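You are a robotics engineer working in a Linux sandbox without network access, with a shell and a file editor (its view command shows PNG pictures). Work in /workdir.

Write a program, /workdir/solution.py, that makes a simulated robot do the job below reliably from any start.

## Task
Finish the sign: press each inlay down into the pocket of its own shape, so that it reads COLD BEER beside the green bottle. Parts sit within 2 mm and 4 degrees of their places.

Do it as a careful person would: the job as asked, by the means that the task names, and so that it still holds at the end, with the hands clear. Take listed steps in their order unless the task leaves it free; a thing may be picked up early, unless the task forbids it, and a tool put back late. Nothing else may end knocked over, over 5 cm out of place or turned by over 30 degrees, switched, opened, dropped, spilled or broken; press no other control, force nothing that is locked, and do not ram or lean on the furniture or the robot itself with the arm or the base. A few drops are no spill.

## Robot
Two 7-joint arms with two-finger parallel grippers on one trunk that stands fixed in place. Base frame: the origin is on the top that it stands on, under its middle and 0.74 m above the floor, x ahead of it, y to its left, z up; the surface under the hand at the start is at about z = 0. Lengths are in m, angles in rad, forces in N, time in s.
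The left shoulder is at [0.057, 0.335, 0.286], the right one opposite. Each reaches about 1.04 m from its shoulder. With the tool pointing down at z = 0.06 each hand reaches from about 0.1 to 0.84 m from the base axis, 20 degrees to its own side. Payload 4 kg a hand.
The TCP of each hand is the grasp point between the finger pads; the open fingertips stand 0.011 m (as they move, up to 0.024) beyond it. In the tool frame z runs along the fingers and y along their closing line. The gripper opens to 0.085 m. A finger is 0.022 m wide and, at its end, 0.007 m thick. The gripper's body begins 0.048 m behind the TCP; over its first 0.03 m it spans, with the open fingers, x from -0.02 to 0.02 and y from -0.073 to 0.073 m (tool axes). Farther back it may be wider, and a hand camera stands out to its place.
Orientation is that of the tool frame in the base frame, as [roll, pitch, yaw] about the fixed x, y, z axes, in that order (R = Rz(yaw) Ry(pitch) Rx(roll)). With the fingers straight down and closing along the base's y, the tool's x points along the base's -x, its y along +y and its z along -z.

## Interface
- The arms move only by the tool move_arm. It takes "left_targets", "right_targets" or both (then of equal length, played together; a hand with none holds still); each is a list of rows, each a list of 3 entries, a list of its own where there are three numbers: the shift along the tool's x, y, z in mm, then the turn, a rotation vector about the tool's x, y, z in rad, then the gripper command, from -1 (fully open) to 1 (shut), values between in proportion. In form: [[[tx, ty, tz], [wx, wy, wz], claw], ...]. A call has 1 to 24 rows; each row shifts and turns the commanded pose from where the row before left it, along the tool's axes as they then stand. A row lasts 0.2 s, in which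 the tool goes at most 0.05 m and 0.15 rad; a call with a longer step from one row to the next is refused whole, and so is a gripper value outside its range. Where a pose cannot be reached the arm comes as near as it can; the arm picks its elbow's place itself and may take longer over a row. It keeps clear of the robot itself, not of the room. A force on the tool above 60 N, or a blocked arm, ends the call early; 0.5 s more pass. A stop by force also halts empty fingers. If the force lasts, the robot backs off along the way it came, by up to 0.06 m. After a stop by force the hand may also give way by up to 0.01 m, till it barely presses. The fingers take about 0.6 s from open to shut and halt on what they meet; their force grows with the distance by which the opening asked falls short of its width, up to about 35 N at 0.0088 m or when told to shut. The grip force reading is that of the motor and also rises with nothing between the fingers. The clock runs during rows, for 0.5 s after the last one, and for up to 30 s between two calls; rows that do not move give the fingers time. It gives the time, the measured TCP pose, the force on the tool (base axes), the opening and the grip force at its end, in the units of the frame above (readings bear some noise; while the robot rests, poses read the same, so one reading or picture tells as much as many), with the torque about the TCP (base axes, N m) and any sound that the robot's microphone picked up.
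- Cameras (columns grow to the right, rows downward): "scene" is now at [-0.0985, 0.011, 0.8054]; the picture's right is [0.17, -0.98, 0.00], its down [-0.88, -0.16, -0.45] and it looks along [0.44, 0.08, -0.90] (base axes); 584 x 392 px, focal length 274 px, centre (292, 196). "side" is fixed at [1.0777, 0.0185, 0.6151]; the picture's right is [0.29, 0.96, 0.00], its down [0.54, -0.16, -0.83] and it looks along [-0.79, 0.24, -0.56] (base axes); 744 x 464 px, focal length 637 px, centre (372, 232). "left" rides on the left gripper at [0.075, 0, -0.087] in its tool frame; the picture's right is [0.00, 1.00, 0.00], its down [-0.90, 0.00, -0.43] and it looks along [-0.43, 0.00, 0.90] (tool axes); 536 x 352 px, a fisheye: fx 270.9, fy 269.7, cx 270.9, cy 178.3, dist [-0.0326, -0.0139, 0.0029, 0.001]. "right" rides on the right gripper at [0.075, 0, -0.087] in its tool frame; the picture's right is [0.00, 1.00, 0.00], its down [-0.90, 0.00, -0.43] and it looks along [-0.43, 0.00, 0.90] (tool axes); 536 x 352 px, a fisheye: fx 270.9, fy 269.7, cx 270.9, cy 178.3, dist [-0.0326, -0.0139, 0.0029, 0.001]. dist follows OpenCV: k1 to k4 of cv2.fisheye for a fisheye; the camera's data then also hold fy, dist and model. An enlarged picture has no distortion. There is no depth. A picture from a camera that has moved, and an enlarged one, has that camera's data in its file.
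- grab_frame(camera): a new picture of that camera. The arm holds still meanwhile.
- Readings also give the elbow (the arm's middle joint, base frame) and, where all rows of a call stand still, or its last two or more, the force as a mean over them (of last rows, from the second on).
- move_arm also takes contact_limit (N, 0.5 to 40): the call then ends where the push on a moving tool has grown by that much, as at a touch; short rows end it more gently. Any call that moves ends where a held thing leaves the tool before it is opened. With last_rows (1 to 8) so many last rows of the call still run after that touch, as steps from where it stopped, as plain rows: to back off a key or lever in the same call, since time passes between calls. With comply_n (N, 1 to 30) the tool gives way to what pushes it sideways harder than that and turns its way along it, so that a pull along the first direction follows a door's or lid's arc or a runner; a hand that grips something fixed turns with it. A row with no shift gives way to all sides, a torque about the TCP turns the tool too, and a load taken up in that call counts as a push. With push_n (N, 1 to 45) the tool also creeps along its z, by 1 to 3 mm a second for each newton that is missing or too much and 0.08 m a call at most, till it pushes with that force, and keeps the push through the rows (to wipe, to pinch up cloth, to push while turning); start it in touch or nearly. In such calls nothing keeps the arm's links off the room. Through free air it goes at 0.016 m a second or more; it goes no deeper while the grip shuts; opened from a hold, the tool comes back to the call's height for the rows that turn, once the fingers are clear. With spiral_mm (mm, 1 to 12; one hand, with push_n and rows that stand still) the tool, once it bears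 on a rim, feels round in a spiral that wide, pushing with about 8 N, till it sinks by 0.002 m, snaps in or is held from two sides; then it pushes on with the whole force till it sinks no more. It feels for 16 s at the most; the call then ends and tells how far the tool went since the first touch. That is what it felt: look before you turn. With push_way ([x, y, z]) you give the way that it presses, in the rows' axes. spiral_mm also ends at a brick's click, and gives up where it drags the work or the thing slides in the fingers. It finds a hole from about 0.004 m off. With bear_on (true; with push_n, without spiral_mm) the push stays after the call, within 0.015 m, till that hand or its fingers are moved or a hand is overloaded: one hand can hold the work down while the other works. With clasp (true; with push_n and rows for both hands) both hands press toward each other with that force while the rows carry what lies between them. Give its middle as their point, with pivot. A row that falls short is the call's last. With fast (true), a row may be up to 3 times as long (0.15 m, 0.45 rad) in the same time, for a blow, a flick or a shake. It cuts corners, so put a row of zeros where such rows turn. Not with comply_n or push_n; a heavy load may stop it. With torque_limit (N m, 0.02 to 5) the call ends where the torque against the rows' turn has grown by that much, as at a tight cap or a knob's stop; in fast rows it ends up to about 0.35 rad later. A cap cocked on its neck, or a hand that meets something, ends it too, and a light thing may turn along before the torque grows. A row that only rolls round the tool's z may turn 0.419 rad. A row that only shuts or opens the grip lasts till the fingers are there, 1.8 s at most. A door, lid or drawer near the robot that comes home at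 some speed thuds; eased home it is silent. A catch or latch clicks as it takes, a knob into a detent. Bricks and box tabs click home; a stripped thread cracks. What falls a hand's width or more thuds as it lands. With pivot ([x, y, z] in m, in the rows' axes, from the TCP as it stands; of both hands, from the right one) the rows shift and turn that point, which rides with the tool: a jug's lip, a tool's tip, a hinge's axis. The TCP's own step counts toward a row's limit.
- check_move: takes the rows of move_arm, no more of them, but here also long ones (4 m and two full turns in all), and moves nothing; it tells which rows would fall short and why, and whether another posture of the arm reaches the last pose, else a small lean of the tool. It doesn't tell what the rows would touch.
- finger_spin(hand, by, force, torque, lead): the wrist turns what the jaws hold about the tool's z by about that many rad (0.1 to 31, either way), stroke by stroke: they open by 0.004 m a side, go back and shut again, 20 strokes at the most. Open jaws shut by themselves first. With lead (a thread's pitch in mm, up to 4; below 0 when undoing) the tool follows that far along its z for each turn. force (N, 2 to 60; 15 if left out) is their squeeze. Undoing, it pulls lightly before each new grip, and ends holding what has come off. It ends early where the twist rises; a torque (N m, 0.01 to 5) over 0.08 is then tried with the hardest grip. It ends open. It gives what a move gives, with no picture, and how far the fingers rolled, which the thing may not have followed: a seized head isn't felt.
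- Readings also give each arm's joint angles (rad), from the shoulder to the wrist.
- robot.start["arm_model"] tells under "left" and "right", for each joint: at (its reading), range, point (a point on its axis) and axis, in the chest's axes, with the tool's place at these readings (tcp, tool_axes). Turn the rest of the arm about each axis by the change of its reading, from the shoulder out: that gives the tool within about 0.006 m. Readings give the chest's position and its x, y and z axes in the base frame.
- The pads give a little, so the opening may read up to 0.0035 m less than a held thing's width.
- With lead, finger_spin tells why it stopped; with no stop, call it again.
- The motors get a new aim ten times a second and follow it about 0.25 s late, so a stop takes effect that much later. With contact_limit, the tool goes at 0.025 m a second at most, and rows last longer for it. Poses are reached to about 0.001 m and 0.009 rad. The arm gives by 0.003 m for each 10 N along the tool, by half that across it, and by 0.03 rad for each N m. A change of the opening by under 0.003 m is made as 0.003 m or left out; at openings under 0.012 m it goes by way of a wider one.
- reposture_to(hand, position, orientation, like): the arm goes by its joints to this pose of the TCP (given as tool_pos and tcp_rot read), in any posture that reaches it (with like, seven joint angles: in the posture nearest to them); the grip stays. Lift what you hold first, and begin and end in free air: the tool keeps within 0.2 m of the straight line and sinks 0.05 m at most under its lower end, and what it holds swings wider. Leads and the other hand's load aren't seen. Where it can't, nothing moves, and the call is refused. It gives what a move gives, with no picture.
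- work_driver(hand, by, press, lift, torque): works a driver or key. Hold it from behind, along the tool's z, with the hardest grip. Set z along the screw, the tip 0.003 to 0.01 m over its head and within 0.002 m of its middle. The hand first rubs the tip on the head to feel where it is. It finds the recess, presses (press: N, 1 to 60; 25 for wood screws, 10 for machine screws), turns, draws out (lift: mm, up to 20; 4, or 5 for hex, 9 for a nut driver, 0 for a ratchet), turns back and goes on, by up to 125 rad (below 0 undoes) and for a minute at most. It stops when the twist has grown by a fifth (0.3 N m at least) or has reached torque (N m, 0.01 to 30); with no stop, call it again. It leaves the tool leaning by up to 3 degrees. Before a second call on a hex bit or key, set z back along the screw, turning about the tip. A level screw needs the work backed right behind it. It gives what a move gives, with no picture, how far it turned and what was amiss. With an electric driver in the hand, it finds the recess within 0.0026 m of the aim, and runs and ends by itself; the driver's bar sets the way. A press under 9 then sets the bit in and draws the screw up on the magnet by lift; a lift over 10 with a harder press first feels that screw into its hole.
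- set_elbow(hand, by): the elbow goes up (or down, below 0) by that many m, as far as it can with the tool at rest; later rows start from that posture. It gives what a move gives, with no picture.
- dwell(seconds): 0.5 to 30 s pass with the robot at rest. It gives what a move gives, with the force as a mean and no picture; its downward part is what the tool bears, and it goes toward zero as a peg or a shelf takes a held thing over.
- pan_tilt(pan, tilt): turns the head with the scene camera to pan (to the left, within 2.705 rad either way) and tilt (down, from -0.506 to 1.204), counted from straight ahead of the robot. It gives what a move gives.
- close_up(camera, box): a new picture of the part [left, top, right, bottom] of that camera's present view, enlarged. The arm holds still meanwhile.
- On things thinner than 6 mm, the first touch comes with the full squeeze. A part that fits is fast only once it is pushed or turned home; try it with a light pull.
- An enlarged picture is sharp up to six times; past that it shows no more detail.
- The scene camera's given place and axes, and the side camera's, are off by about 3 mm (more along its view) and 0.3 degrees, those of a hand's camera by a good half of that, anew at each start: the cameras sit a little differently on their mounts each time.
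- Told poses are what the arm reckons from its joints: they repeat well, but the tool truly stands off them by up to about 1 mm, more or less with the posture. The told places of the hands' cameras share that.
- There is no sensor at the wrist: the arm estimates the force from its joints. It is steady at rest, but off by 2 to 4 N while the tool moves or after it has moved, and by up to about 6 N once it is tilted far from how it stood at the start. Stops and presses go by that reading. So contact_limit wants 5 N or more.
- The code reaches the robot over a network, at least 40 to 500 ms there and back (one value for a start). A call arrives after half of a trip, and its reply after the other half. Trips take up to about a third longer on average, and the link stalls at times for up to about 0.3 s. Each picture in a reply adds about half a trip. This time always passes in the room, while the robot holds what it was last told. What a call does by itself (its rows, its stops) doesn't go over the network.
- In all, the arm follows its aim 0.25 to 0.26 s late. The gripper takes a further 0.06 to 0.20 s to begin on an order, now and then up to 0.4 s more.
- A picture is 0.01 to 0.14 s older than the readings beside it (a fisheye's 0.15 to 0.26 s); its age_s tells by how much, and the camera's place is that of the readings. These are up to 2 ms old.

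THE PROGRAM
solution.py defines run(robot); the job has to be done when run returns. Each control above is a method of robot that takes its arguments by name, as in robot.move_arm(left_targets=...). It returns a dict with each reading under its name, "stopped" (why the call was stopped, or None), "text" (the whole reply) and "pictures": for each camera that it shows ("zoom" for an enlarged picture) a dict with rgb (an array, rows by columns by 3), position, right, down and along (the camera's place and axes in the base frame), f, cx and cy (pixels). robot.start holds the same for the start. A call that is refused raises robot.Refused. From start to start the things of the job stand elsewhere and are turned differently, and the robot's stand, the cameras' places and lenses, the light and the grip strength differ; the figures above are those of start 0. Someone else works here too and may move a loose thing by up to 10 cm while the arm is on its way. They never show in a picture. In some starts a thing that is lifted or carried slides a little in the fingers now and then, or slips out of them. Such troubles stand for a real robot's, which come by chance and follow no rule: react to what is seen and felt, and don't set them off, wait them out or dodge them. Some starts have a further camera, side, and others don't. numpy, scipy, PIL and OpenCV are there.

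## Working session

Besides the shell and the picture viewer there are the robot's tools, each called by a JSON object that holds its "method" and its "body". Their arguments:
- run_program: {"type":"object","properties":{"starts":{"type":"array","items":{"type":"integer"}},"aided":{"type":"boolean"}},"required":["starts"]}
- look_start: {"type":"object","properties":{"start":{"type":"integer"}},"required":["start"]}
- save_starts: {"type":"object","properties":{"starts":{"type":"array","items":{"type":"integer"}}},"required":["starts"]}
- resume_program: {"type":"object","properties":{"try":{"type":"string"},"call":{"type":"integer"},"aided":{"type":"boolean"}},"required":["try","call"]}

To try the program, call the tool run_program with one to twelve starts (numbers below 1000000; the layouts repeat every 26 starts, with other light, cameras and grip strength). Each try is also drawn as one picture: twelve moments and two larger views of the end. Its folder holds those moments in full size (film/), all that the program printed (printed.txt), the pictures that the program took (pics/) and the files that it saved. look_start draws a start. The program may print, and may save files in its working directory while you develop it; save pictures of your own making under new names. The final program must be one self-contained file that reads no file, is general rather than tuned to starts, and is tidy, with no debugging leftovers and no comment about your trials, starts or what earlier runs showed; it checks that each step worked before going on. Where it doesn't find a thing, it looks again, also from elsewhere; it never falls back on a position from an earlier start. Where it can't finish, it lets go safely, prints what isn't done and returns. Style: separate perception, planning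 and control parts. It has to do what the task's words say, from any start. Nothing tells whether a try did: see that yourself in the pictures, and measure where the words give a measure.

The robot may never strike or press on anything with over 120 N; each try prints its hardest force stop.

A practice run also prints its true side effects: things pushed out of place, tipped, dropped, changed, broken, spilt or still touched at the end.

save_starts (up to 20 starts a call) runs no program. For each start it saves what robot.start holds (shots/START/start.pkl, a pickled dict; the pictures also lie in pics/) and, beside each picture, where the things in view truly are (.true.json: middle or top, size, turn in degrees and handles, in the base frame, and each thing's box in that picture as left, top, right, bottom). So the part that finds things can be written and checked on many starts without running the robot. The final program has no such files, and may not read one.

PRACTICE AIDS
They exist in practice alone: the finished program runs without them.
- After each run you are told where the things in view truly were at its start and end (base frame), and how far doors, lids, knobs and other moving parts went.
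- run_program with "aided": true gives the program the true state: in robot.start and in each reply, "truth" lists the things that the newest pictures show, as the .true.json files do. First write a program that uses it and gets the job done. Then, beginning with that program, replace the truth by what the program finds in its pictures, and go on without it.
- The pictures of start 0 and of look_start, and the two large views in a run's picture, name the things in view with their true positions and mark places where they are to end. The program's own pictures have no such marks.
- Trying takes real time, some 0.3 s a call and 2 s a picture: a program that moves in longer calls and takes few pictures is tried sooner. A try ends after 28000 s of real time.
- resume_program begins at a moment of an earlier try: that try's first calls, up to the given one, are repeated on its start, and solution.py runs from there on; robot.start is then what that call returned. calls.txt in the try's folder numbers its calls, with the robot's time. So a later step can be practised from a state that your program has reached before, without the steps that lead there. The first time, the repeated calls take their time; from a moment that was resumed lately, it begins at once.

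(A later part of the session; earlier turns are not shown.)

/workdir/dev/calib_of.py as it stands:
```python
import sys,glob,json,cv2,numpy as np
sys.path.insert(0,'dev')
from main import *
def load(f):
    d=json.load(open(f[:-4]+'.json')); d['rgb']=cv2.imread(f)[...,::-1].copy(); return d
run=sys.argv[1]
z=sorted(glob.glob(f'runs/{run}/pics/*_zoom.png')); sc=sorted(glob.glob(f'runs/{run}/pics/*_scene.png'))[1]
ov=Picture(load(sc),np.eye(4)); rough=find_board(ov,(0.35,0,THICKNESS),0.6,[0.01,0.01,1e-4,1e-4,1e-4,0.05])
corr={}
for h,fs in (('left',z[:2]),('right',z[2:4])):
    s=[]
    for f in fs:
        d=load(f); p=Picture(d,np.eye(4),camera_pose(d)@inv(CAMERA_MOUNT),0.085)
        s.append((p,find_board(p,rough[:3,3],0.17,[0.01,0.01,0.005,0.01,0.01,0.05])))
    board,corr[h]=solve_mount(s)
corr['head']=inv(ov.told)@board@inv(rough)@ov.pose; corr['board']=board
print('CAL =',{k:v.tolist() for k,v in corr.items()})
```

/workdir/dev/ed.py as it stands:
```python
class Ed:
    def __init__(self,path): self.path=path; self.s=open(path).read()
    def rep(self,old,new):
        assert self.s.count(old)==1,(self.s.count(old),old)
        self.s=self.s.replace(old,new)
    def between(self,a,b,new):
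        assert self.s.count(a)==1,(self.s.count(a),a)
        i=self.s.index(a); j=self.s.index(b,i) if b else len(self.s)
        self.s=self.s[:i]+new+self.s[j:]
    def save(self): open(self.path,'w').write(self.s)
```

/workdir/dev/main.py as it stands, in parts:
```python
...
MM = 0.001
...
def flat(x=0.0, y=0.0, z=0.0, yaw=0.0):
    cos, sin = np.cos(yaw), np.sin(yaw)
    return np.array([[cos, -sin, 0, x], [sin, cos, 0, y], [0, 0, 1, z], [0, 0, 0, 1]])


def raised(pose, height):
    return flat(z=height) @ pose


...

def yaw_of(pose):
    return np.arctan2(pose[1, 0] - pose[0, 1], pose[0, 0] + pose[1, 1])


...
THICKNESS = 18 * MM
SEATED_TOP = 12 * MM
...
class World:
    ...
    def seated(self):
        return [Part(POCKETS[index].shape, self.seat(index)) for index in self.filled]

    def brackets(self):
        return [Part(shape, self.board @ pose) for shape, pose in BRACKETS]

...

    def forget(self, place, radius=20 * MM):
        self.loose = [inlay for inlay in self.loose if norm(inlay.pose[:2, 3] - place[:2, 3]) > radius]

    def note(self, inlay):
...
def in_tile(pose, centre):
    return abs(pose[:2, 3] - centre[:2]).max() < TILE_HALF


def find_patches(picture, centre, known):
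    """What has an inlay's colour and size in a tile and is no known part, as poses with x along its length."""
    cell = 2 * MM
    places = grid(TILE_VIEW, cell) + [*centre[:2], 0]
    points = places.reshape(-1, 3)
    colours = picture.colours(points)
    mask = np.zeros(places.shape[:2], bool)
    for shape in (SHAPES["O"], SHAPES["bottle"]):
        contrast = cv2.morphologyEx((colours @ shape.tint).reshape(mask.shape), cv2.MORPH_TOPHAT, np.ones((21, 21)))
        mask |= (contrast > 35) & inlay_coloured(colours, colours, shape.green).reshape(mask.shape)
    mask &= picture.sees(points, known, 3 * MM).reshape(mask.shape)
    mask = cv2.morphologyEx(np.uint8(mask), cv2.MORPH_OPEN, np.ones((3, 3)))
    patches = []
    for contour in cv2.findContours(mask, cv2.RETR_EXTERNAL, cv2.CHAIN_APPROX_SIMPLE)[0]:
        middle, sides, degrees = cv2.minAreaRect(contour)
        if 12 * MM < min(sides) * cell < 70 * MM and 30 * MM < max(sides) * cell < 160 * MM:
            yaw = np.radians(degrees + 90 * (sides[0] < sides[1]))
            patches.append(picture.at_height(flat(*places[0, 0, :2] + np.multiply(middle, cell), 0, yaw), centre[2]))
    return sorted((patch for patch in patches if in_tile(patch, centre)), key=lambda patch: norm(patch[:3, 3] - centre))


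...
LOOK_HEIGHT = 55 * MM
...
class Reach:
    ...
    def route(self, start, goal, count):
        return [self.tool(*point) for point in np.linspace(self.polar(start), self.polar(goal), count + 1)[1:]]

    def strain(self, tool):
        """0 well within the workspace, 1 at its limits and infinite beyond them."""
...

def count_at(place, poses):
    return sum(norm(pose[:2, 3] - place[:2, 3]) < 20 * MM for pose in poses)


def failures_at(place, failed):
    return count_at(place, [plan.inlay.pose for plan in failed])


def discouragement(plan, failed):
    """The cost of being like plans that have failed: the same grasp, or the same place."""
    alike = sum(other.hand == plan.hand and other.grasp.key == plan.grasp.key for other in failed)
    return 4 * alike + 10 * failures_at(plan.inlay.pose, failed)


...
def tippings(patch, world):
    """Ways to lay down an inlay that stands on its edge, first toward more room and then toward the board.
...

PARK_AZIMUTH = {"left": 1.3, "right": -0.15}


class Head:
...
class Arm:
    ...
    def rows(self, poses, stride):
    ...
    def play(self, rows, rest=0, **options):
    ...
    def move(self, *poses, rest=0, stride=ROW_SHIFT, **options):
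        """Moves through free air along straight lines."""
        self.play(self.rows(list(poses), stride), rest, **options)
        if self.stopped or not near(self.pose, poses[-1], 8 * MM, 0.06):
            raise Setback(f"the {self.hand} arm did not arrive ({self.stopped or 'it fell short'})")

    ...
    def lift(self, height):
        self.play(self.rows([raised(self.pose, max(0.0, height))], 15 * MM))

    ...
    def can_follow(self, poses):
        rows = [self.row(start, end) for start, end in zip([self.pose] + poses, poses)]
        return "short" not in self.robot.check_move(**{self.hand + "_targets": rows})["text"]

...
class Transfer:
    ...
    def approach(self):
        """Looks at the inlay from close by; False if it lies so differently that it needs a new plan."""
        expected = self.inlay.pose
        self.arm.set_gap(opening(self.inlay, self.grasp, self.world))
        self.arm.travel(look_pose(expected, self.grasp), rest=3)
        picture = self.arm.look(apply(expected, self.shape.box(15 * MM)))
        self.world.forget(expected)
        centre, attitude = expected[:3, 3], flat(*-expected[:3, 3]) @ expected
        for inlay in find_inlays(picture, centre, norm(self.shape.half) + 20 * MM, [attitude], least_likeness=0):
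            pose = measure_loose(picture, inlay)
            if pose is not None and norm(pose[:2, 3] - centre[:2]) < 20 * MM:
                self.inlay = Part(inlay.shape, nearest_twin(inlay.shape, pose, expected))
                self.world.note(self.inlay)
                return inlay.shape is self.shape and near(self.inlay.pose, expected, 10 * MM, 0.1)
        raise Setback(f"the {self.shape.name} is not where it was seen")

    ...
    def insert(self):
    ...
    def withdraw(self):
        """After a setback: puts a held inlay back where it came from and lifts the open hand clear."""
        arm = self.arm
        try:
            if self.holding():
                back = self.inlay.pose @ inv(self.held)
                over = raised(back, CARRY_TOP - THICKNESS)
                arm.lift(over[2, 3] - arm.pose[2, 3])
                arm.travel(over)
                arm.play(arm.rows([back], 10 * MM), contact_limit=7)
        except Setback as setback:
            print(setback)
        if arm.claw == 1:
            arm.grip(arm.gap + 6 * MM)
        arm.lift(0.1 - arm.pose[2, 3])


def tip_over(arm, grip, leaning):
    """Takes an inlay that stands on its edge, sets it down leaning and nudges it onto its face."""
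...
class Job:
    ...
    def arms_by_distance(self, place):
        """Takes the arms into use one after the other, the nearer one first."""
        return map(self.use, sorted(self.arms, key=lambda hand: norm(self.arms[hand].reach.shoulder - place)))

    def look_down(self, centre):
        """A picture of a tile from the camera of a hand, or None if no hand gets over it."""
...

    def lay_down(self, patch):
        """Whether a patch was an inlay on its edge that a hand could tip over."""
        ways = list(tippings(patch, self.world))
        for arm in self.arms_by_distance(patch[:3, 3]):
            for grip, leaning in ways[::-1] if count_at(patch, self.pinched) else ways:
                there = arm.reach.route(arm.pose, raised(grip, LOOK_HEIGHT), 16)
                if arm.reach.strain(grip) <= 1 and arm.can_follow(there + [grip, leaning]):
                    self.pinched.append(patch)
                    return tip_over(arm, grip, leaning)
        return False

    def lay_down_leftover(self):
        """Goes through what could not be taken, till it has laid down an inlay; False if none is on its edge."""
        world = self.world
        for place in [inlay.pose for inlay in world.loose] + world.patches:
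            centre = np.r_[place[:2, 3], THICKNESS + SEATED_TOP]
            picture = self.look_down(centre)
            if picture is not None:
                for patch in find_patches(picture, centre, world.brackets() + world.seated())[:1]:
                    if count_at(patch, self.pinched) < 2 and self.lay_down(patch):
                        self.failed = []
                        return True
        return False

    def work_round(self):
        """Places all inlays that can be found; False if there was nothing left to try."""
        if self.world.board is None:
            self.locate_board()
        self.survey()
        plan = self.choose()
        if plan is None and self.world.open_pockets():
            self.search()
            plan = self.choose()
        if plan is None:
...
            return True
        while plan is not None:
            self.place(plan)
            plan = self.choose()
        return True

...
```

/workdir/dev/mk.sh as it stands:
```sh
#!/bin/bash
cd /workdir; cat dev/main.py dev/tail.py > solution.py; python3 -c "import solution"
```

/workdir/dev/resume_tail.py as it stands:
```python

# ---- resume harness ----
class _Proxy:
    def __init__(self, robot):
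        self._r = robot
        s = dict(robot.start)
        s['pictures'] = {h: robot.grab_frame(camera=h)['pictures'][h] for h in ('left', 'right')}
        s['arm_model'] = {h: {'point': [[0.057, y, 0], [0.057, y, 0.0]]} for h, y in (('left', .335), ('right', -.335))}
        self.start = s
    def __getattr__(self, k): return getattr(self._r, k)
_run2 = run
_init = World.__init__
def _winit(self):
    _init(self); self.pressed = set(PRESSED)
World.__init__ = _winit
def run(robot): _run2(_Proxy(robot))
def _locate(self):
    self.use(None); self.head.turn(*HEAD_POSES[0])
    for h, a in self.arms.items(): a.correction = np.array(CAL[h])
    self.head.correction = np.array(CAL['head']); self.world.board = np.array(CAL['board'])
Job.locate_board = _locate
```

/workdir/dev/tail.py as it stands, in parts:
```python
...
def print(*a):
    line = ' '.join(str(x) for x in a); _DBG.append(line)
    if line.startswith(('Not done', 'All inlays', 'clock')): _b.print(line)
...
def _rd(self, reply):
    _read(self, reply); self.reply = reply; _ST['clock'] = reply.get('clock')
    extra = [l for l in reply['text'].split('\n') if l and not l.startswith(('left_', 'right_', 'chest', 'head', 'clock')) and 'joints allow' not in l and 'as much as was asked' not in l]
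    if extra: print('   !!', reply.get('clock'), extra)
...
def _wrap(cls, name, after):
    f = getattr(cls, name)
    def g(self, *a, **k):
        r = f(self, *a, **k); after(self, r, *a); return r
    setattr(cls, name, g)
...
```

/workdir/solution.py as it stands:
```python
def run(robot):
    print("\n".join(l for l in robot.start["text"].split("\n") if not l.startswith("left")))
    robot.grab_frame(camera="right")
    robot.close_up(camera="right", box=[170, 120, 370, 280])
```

```bash
cd /workdir && python3 - <<'E'
import sys; sys.path.insert(0,'dev')
from ed import Ed
e=Ed('dev/resume_tail.py')
e.rep("        self.start = s\n","        s['left_joint angles'] = [-0.501, 0.443, 0.239, 1.511, -0.11, 1.201, -2.384]; s['right_joint angles'] = [0.808, 0.374, -0.003, 1.412, 0.0, 1.354, 2.33]\n        self.start = s\n")
e.save()
e=Ed('dev/tail.py')
e.rep("and 'joints allow' not in l","and 'joints allow' not in l and 'stops so far' not in l")
e.s+="_wrap(Arm, 'unwind', lambda s, r: print('UNWIND', s.hand, s.pose[:3, 3], s.reply[s.hand + '_joint angles']))\n"
e.save()
E
python3 dev/calib_of.py 033_start3 > dev/cal.py && (cat dev/main.py dev/tail.py dev/resume_tail.py dev/cal.py; echo "PRESSED=[0,1,2,3,4,7]") > solution.py; python3 -c "import solution"; python3 - <<'E'
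import pickle,glob
for f in sorted(glob.glob('/workdir/shots/*/start.pkl'))[:26:3]:
    s=pickle.load(open(f,'rb')); print(s['left_joint angles'], s['right_joint angles'])
E
```

```text
[-0.501, 0.443, 0.239, 1.511, -0.11, 1.201, -2.384] [0.808, 0.374, -0.003, 1.412, 0.0, 1.354, 2.33]
[-0.251, 0.438, 0.44, 1.529, -0.194, 1.216, -2.419] [0.915, 0.454, 0.045, 1.25, -0.021, 1.438, 2.272]
[-0.115, 0.293, 0.565, 1.623, -0.162, 1.272, -2.433] [0.78, 0.408, -0.052, 1.506, 0.023, 1.229, 2.306]
[0.293, 0.403, 1.004, 1.672, -0.356, 1.265, -2.358] [0.913, 0.445, 0.061, 1.318, -0.028, 1.381, 2.29]
[-0.382, 0.401, 0.421, 1.381, -0.162, 1.393, -2.34] [0.909, 0.468, 0.03, 1.309, -0.016, 1.365, 2.262]
```

{"method": "resume_program", "body": {"try": "033_start3", "call": 155}}

```text
start 3: the program ran to its end; ended at 449 s after 93 calls; force stops 0; side effects: none; picture: runs/035_start3/film.png
truly, at the start (base frame, m): letter-c inlay middle [0.5, 0.126, 0.009], turned -158.0 degrees; letter-o inlay middle [0.149, 0.011, 0.009], turned -99.0 degrees; letter-l inlay middle [0.426, 0.295, 0.009], turned 15.0 degrees; letter-d inlay middle [0.464, -0.138, 0.009], turned -6.0 degrees; letter-b inlay middle [0.355, 0.324, 0.009], turned -120.0 degrees; letter-e inlay middle [0.44, -0.03, 0.009], turned -55.0 degrees; letter-e inlay middle [0.422, 0.111, 0.009], turned -156.0 degrees; letter-r inlay middle [0.357, -0.149, 0.009], turned -161.0 degrees; bottle-shaped inlay middle [0.06, 0.212, 0.009], turned -122.0 degrees; sign board middle [0.285, 0.13, 0.009], turned 90.0 degrees
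truly, at the end (base frame, m): letter-c inlay middle [0.249, 0.026, 0.021], turned 90.0 degrees; letter-o inlay middle [0.249, 0.077, 0.021], turned -91.0 degrees; letter-l inlay middle [0.249, 0.129, 0.021], turned 90.0 degrees; letter-d inlay middle [0.248, 0.182, 0.021], turned 90.0 degrees; letter-b inlay middle [0.321, 0.025, 0.021], turned 90.0 degrees; letter-e inlay middle [0.321, 0.078, 0.021], turned 90.0 degrees; letter-e inlay middle [0.32, 0.129, 0.021], turned 90.0 degrees; letter-r inlay middle [0.321, 0.181, 0.021], turned 90.0 degrees; bottle-shaped inlay middle [0.285, 0.236, 0.021], turned 90.0 degrees; handle hoop middle [0.185, -0.448, 0.041], turned 0.0 degrees
All inlays are in their pockets.
clock 449.1 cpu 31
```

```bash
cd /workdir; grep -v "found #.*'O'\|INSPECT.*'O'\|   fit\|   press\|   pocket\|   lined" runs/035_start3/debug.txt | cut -c1-200 | head -50
```

```text
   !! 280.7 ['right hand out of reach, approached as far as the arm can: row 2 (row 2: joint 7 at its end (1 is at the shoulder); short by 0.029 m and 0.052 rad)']
   !! 281.6 ['right hand out of reach, approached as far as the arm can: row 1 (row 1: joint 7 at its end (1 is at the shoulder); short by 0.008 m and 0.0 rad)']
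UNWIND right [ 0.43 -0.39  0.25] [0.766, 0.433, 1.312, 1.819, -0.442, 1.237, 0.525]
   INSPECT #1 [401. 235.  30.] [('bottle', 398, 234, 22, 19, 0.06), ('R', 321, 181, 31, 90, 0.0)]
PLAN t=300 left ('E', 0, 3.141592653589793) cost 0.0 at [440. -26.  17.] tilt 0.01 room 11.5
   !! 321.6 ['stopped in row 7 (left hand): the held thing left the tool; the commanded pose is now the measured one']
the left arm did not arrive (stopped in row 7 (left hand): the held thing left the tool; the commanded pose is now the measured one)
   INSPECT #10 [401. 235.  30.] [('bottle', 398, 234, 22, 19, 0.06), ('R', 320, 181, 31, 90, 0.0)]
PLAN t=351 left ('E', 0, 0) cost 0.0 at [320.  77.  30.] tilt 0.01 room 11.5
PLAN t=378 left ('E', 0, 0) cost 0.0 at [422. 113.  17.] tilt 0.00 room 11.5
PLAN t=415 right ('bottle', 0, 0) cost 0.0 at [398. 234.  22.] tilt 0.06 room 10.5
All inlays are in their pockets.
clock 449.1 cpu 31
```

```bash
cd /workdir && python3 dev/calib_of.py 033_start2 > dev/cal.py && (cat dev/main.py dev/tail.py dev/resume_tail.py dev/cal.py; echo "PRESSED=[0,1,2,3,4,5,7]") > solution.py; python3 -c "import solution"
```

```text
(no output)
```

{"method": "resume_program", "body": {"try": "033_start2", "call": 457}}

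```text
start 2: the program ran to its end; ended at 1530 s after 195 calls; force stops 0; side effects: none; picture: runs/036_start2/film.png
truly, at the start (base frame, m): letter-c inlay middle [0.443, 0.191, 0.009], turned -107.0 degrees; letter-o inlay middle [0.262, -0.132, 0.009], turned 15.0 degrees; letter-l inlay middle [0.466, 0.3, 0.009], turned -110.0 degrees; letter-d inlay middle [0.427, 0.033, 0.009], turned -167.0 degrees; letter-b inlay middle [0.337, 0.327, 0.009], turned 160.0 degrees; letter-e inlay middle [0.504, 0.056, 0.009], turned 11.0 degrees; letter-e inlay middle [0.424, 0.116, 0.009], turned 117.0 degrees; letter-r inlay middle [0.425, -0.06, 0.009], turned -59.0 degrees; bottle-shaped inlay middle [0.156, 0.283, 0.009], turned 164.0 degrees; sign board middle [0.285, 0.13, 0.009], turned 90.0 degrees
truly, at the end (base frame, m): letter-c inlay middle [0.25, 0.026, 0.021], turned 90.0 degrees; letter-o inlay middle [0.25, 0.078, 0.021], turned -90.0 degrees; letter-l inlay middle [0.25, 0.13, 0.021], turned 90.0 degrees; letter-d inlay middle [0.25, 0.182, 0.021], turned 90.0 degrees; letter-b inlay middle [0.322, 0.026, 0.021], turned 90.0 degrees; letter-e inlay middle [0.322, 0.13, 0.021], turned 91.0 degrees; letter-e inlay middle [0.322, 0.078, 0.021], turned 90.0 degrees; letter-r inlay middle [0.322, 0.182, 0.021], turned 90.0 degrees; bottle-shaped inlay middle [0.286, 0.236, 0.021], turned -90.0 degrees; handle hoop middle [0.185, -0.448, 0.041], turned 0.0 degrees
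All inlays are in their pockets.
clock 1529.2 cpu 190
```

```bash
cd /workdir; grep -v "found #.*'O'\|INSPECT.*'O'\|INSPECT.*\[\]" runs/036_start2/debug.txt | cut -c1-200 | head -70
```

```text
   INSPECT #5 [360. 130.  30.] [('E', 322, 75, 31, 90, 0.0), ('R', 323, 179, 32, 90, 0.01), ('L', 251, 128, 31, 90, 0.01), ('B', 322, 25, 31, 90, 0.0)]
   INSPECT #7 [210. 280.  30.] [('D', 250, 180, 29, 90, 0.01)]
   INSPECT #9 [360. 280.  30.] [('R', 323, 180, 31, 90, 0.0)]
   patches #10 [(281, 202, 90)]
   patches #12 [(291, -57, 53)]
   INSPECT #13 [360. -20.  30.] [('B', 324, 26, 36, 90, 0.01), ('E', 323, 78, 31, 90, 0.06)]
   patches #14 [(290, -61, 53)]
PLAN t=1111 right ('bottle', 2, 0) cost 3.0 at [190. 163.  18.] tilt 0.03 room 3.5
   fit bottle [-0.  -0.   0.   0.  -0.8 -0. ] sup 0.99 #16
   fit bottle [ 0.5 -0.7 -0.   7.8  0.2 16.5] sup 1.00 #17
   pocket bottle [ 0.  -0.5  0.3  0.2 -1.4 -0.1] sup 0.97 #18
   fit bottle [ 0.2  0.3  0.  -2.9 -0.3 -0.5] sup 1.00 #19
   lined [-0.3  0.3 19.8 -0.3 -0.3  1.5] held [  0.1  -0.    2.9   0.2  -6.9 -16. ]
   press 10 [ 0.2 -0.  11.7 -2.3 -0.3  1.5] F [-1.4, -0.1, 0.4] gap 0.0137
   press 20 [ 0.5 -0.1 11.6 -2.3 -0.3  1.5] F [-1.4, 1.0, 0.9] gap 0.0137
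   fit bottle [-0.4 -0.2 -0.7  3.2 -3.3  0.2] sup 1.00 #20
   INSPECT #24 [360. 130.  30.] [('E', 322, 75, 30, 90, 0.0), ('R', 323, 179, 31, 90, 0.01), ('L', 251, 127, 31, 90, 0.01), ('B', 322, 24, 30, 90, 0.0)]
   INSPECT #26 [210. 280.  30.] [('bottle', 286, 234, 29, 90, 0.01), ('D', 250, 180, 29, 90, 0.01)]
   INSPECT #28 [360. 280.  30.] [('bottle', 286, 234, 30, 90, 0.01), ('R', 323, 180, 31, 90, 0.0)]
   patches #31 [(291, -57, 53)]
   INSPECT #32 [360. -20.  30.] [('B', 324, 26, 36, 90, 0.01), ('E', 323, 77, 33, 90, 0.07)]
   patches #33 [(290, -61, 53)]
   INSPECT #36 [360. 130.  30.] [('E', 322, 76, 31, 90, 0.01), ('R', 323, 179, 32, 90, 0.01), ('L', 251, 128, 31, 90, 0.0), ('B', 322, 24, 31, 90, 0.0)]
   INSPECT #38 [210. 280.  30.] [('bottle', 286, 234, 29, 90, 0.0), ('D', 250, 180, 29, 90, 0.01)]
   INSPECT #40 [360. 280.  30.] [('bottle', 286, 234, 30, 90, 0.01), ('R', 322, 180, 30, 90, 0.0)]
   patches #43 [(291, -57, 53)]
   INSPECT #44 [360. -20.  30.] [('B', 323, 26, 35, 90, 0.01), ('E', 323, 77, 33, 90, 0.0)]
   patches #45 [(290, -61, 53)]
   patches #55 [(23, 38, 152)]
   patches #59 [(163, 437, 180)]
   patches #67 [(94, 375, 102)]
   patches #79 [(91, -343, 67)]
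   patches #82 [(292, -59, 53)]
      tip [291.1 -60.  100.3] lean 0.01 gap 0.0499 [0.4, 2.4, 0.4] 
      tip [292.5 -58.7  44.9] lean 0.01 gap 0.0499 [-0.9, 0.7, -0.4] 
      tip [292.1 -59.1  44.8] lean 0.01 gap 0.018 [-0.9, 1.6, -0.4] 
      tip [269.  -42.1  55.2] lean 0.70 gap 0.018 [-0.4, 1.4, 0.6] 
      tip [268.7 -42.1  39.3] lean 0.70 gap 0.018 [-1.4, 2.0, 3.3] stopped in row 10 (right hand): the force on the tool changed by as mu
      tip [268.8 -42.1  39.3] lean 0.70 gap 0.026 [-1.5, 2.1, 2.7] 
      tip [247.8 -26.8  40.1] lean 0.70 gap 0.026 [-0.9, 1.1, 0.9] 
      tip [219.3  -5.7  82.2] lean 0.70 gap 0.026 [0.0, 1.0, -0.3] 
TIP right [292. -59.] True
PLAN t=1481 left ('E', 1, 0) cost 1.5 at [275. -46.  19.] tilt 0.00 room 11.5
   fit E [ 0.   0.  -0.   0.   0.1  0. ] sup 1.00 #85
   fit E [-1.9  2.4  0.4 -9.4 -3.4  4.1] sup 0.93 #86
   pocket E [-1.6 -0.4  1.5  0.9 -0.3 -0.5] sup 0.76 #87
   fit E [ 0.4 -0.6 -0.1  0.7 -2.   2.2] sup 0.95 #88
   lined [-0.6  0.3 19.6  2.5  1.6  2.2] held [-1.8  1.5  0.2  5.3  5.7 -6.3]
   press 10 [-0.5  0.1 10.9  2.5  1.6  1.2] F [0.5, 0.8, 1.4] gap 0.0379
   press 20 [-0.6 -0.2 10.7  2.5  1.6  2.2] F [0.6, 0.3, 0.4] gap 0.0379
   fit E [-0.5  0.6 -1.9  0.9  1.5  9.6] sup 1.00 #89
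All inlays are in their pockets.
clock 1529.2 cpu 190
```

```bash
cd /workdir/dev && python3 - <<'E'
from ed import Ed
e=Ed('main.py')
e.rep('''def yaw_of(pose):''','''def same_place(pose, other):
    """Whether two poses are so close, seen from above, that they must be of one inlay."""
    return norm(pose[:2, 3] - other[:2, 3]) < 20 * MM


def yaw_of(pose):''')
e.rep('''    def forget(self, place, radius=20 * MM):
        self.loose = [inlay for inlay in self.loose if norm(inlay.pose[:2, 3] - place[:2, 3]) > radius]
''','''    def forget(self, place):
        self.loose = [inlay for inlay in self.loose if not same_place(inlay.pose, place)]
''')
e.rep('''    return sorted((patch for patch in patches if in_tile(patch, centre)), key=lambda patch: norm(patch[:3, 3] - centre))
''','''    return [patch for patch in patches if in_tile(patch, centre)]
''')
e.between('def count_at(place, poses):','def discouragement','''def failures_at(place, failed):
    return sum(same_place(plan.inlay.pose, place) for plan in failed)


''')
e.rep('''            if pose is not None and norm(pose[:2, 3] - centre[:2]) < 20 * MM:''','''            if pose is not None and same_place(pose, expected):''')
e.between('    def lay_down(self, patch):','    def work_round','''    def lay_down(self, patch):
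        """Whether a patch was an inlay on its edge that a hand could tip over; each side is tried once."""
        attempts = sum(same_place(patch, earlier) for earlier in self.pinched)
        if attempts > 1:
            return False
        ways = list(tippings(patch, self.world))
        for arm in self.arms_by_distance(patch[:3, 3]):
            for grip, leaning in reversed(ways) if attempts else ways:
                there = arm.reach.route(arm.pose, raised(grip, LOOK_HEIGHT), 16)
                if arm.reach.strain(grip) <= 1 and arm.can_follow(there + [grip, leaning]):
                    self.pinched.append(patch)
                    return tip_over(arm, grip, leaning)
        return False

    def lay_down_leftover(self):
        """Goes through what could not be taken, till it has laid down an inlay; False if none is on its edge."""
        world = self.world
        for place in [inlay.pose for inlay in world.loose] + world.patches:
            centre = np.r_[place[:2, 3], THICKNESS + SEATED_TOP]
            picture = self.look_down(centre)
            patches = [] if picture is None else find_patches(picture, centre, world.brackets() + world.seated())
            if any(self.lay_down(patch) for patch in patches if same_place(patch, place)):
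                self.failed = []
                return True
        return False

''')
e.save()
E
cd /workdir; awk 'length>120{print FILENAME": "FNR}' dev/main.py; python3 -m pyflakes dev/main.py 2>&1 | head; diff dev/final_v1.py dev/main.py | grep '^>' | cut -c3-; wc -l dev/main.py
```

```text
python3.13: No module named pyflakes
def same_place(pose, other):
    """Whether two poses are so close, seen from above, that they must be of one inlay."""
    return norm(pose[:2, 3] - other[:2, 3]) < 20 * MM


    A patch is something of an inlay's colour whose shape was not made out.
        self.loose, self.patches = [], []
    def brackets(self):
        return [Part(shape, self.board @ pose) for shape, pose in BRACKETS]

        return [Part(BOARD, self.board)] + self.brackets() + self.seated()

    def ground(self, points, margin):
        """The height of the highest fixed part within the margin of the points, seen from above."""
        return max([pose[2, 3] for shape, pose in self.fixed()
                    if shape.distance(apply(inv(pose), points)).min() < margin], default=0.0)
    def forget(self, place):
        self.loose = [inlay for inlay in self.loose if not same_place(inlay.pose, place)]
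# A hand looks at the table in square tiles: half the side of one, and of the picture that it takes of it.
TILE_HALF, TILE_VIEW = 85 * MM, 115 * MM

def inlay_coloured(colours, around, is_green):
    """Which colours are those of the bottle, or else of a letter: paler than the wood around."""
    red, green, blue = colours.T
    if is_green:
        return (green > 1.25 * red) & (green > 1.15 * blue)
    return (blue / red > 1.22 * np.percentile(around[:, 2] / around[:, 0], 25)) & (green < 1.1 * red)


    colour = np.median(face, axis=0)
    if not inlay_coloured(colour, around, shape.green):
def in_tile(pose, centre):
    return abs(pose[:2, 3] - centre[:2]).max() < TILE_HALF


def find_patches(picture, centre, known):
    """What has an inlay's colour and size in a tile and is no known part, as poses with x along its length."""
    cell = 2 * MM
    places = grid(TILE_VIEW, cell) + [*centre[:2], 0]
    points = places.reshape(-1, 3)
    colours = picture.colours(points)
    mask = np.zeros(places.shape[:2], bool)
    for shape in (SHAPES["O"], SHAPES["bottle"]):
        contrast = cv2.morphologyEx((colours @ shape.tint).reshape(mask.shape), cv2.MORPH_TOPHAT, np.ones((21, 21)))
        mask |= (contrast > 35) & inlay_coloured(colours, colours, shape.green).reshape(mask.shape)
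    mask &= picture.sees(points, known, 3 * MM).reshape(mask.shape)
    mask = cv2.morphologyEx(np.uint8(mask), cv2.MORPH_OPEN, np.ones((3, 3)))
    patches = []
    for contour in cv2.findContours(mask, cv2.RETR_EXTERNAL, cv2.CHAIN_APPROX_SIMPLE)[0]:
        middle, sides, degrees = cv2.minAreaRect(contour)
        if 12 * MM < min(sides) * cell < 70 * MM and 30 * MM < max(sides) * cell < 160 * MM:
            yaw = np.radians(degrees + 90 * (sides[0] < sides[1]))
            patches.append(picture.at_height(flat(*places[0, 0, :2] + np.multiply(middle, cell), 0, yaw), centre[2]))
    return [patch for patch in patches if in_tile(patch, centre)]


TIPPING_GAP, TIPPING_LEAN = 50 * MM, 0.7
def failures_at(place, failed):
    return sum(same_place(plan.inlay.pose, place) for plan in failed)


    alike = sum(other.hand == plan.hand and other.grasp.key == plan.grasp.key for other in failed)
    return 4 * alike + 10 * failures_at(plan.inlay.pose, failed)
def tippings(patch, world):
    """Ways to lay down an inlay that stands on its edge, first toward more room and then toward the board.

    Each is a tool pose that takes it by its faces, and one that holds it up, leaning past its balance.
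    """
    foot = flat(*patch[:2, 3], 0, yaw_of(patch))
    between_fingers = apply(foot, square([0, 0, 0], (PAD_HALF_WIDTH, TIPPING_GAP / 2)))
    tips = max(world.ground(between_fingers, 10 * MM), THICKNESS) + 2 * MM

    def drawback(side):
        landing = apply(foot, square([0, side * 35 * MM, 0], 15 * MM))
        return world.ground(landing, 5 * MM), norm(landing.mean(axis=0) - world.board[:3, 3])

    for side, flip in product(sorted((1, -1), key=drawback), (0, np.pi)):
        tool = flat(z=tips + fingertip(THICKNESS), yaw=flip) @ FINGERS_DOWN
        yield foot @ tool, foot @ frame((0, 0, 20 * MM), (-side * TIPPING_LEAN, 0, 0)) @ tool


        self.start_posture = robot.start[hand + "_joint angles"]
    def unwind(self):
        """Goes to its parking place by the joints, from a posture that leaves no straight way there."""
        self.lift(0.2 - self.pose[2, 3])
        goal = self.reach.tool(0.38, PARK_AZIMUTH[self.hand], 0.25, -np.pi)
        orientation = Rotation.from_matrix(goal[:3, :3]).as_euler("xyz")
        self.read(self.robot.reposture_to(hand=self.hand, position=goal[:3, 3].tolist(),
                                          orientation=orientation.tolist(), like=self.start_posture))

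            try:
                self.travel(self.reach.tool(0.38, PARK_AZIMUTH[self.hand], 0.25, winding), rest=2)
            except Setback:
                self.unwind()
            if pose is not None and same_place(pose, expected):
        arm.play(arm.rows([grip], arm.ROW_SHIFT), contact_limit=10)
        if not near(arm.pose, grip, 5 * MM, 0.03):
def tip_over(arm, grip, leaning):
    """Takes an inlay that stands on its edge, sets it down leaning and nudges it onto its face."""
    arm.set_gap(TIPPING_GAP)
    arm.travel(raised(grip, LOOK_HEIGHT), rest=1)
    arm.play(arm.rows([grip], 10 * MM), contact_limit=8)
    arm.grip(0)
    on_edge = abs(arm.gap - THICKNESS) < 4 * MM
    if on_edge:
        arm.play(arm.rows([raised(arm.pose, 20 * MM), leaning], 15 * MM))
        arm.press(8)
    arm.grip(arm.gap + 8 * MM)
    nudged = flat(*arm.pose[:2, 2] * -40 * MM) @ arm.pose
    arm.play(arm.rows([nudged], 5 * MM), contact_limit=8)
    arm.move(arm.pose @ flat(z=-LOOK_HEIGHT), stride=10 * MM)
    return on_edge


# Where the hands search the table, counted from the board outward.
        self.failed, self.pinched = [], []
    def arms_by_distance(self, place):
        """Takes the arms into use one after the other, the nearer one first."""
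        return map(self.use, sorted(self.arms, key=lambda hand: norm(self.arms[hand].reach.shoulder - place)))

    def look_down(self, centre):
        """A picture of a tile from the camera of a hand, or None if no hand gets over it."""
        for arm in self.arms_by_distance(centre):
                return arm.look(square(centre, TILE_VIEW))
        return None

    def inspect(self, spot):
        """Looks at a tile with a hand, for inlays that need not lie flat."""
        world, centre = self.world, np.r_[spot[:2], THICKNESS + SEATED_TOP]
        picture = self.look_down(centre)
        if picture is not None:
            inlays = find_inlays(picture, centre, TILE_VIEW, leans(0.3, 0.6))
            self.take_note(picture, [inlay for inlay in inlays if in_tile(inlay.pose, centre)])
            world.patches += find_patches(picture, centre, world.brackets() + world.seated() + world.loose)
        world.loose, world.patches, world.filled = [], [], set()
        transfer = Transfer(self.use(plan.hand), plan, self.world)
    def lay_down(self, patch):
        """Whether a patch was an inlay on its edge that a hand could tip over; each side is tried once."""
        attempts = sum(same_place(patch, earlier) for earlier in self.pinched)
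        if attempts > 1:
            return False
        ways = list(tippings(patch, self.world))
        for arm in self.arms_by_distance(patch[:3, 3]):
            for grip, leaning in reversed(ways) if attempts else ways:
                there = arm.reach.route(arm.pose, raised(grip, LOOK_HEIGHT), 16)
                if arm.reach.strain(grip) <= 1 and arm.can_follow(there + [grip, leaning]):
                    self.pinched.append(patch)
                    return tip_over(arm, grip, leaning)
        return False

    def lay_down_leftover(self):
        """Goes through what could not be taken, till it has laid down an inlay; False if none is on its edge."""
        world = self.world
        for place in [inlay.pose for inlay in world.loose] + world.patches:
            centre = np.r_[place[:2, 3], THICKNESS + SEATED_TOP]
            picture = self.look_down(centre)
            patches = [] if picture is None else find_patches(picture, centre, world.brackets() + world.seated())
            if any(self.lay_down(patch) for patch in patches if same_place(patch, place)):
                self.failed = []
                return True
        return False

        """Places all inlays that can be found; False if there was nothing left to try."""
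            return bool(self.world.open_pockets()) and self.lay_down_leftover()
        if failures_at(plan.inlay.pose, self.failed) > 1 and self.lay_down_leftover():
            return True
1289 dev/main.py
```

```bash
cd /workdir/dev && python3 - <<'E'
from ed import Ed
e=Ed('main.py')
e.rep('''    arm.move(arm.pose @ flat(z=-LOOK_HEIGHT), stride=10 * MM)
    return on_edge''','''    arm.play(arm.rows([arm.pose @ flat(z=-30 * MM)], 10 * MM))
    arm.lift(CLEAR_HEIGHT - arm.pose[2, 3])
    return on_edge''')
e.rep('''        arm.lift(0.1 - arm.pose[2, 3])''','''        arm.lift(CLEAR_HEIGHT - arm.pose[2, 3])''')
e.rep('''self.lift(0.2 - self.pose[2, 3])''','''self.lift(2 * CLEAR_HEIGHT - self.pose[2, 3])''')
e.rep('''PARK_AZIMUTH = {"left": 1.3, "right": -0.15}
''','''PARK_AZIMUTH = {"left": 1.3, "right": -0.15}
CLEAR_HEIGHT = 0.1
''')
e.rep('''"""Takes an inlay that stands on its edge, sets it down leaning and nudges it onto its face."""''','''"""Takes an inlay that stands on its edge, sets it down leaning and nudges it flat; False if there is none."""''')
e.save()
E
cd /workdir; awk 'length>120{print FILENAME": "FNR}' dev/main.py; cp dev/main.py solution.py; cp dev/main.py dev/final_v2.py; python3 -c "import solution"
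```

```text
(no output)
```

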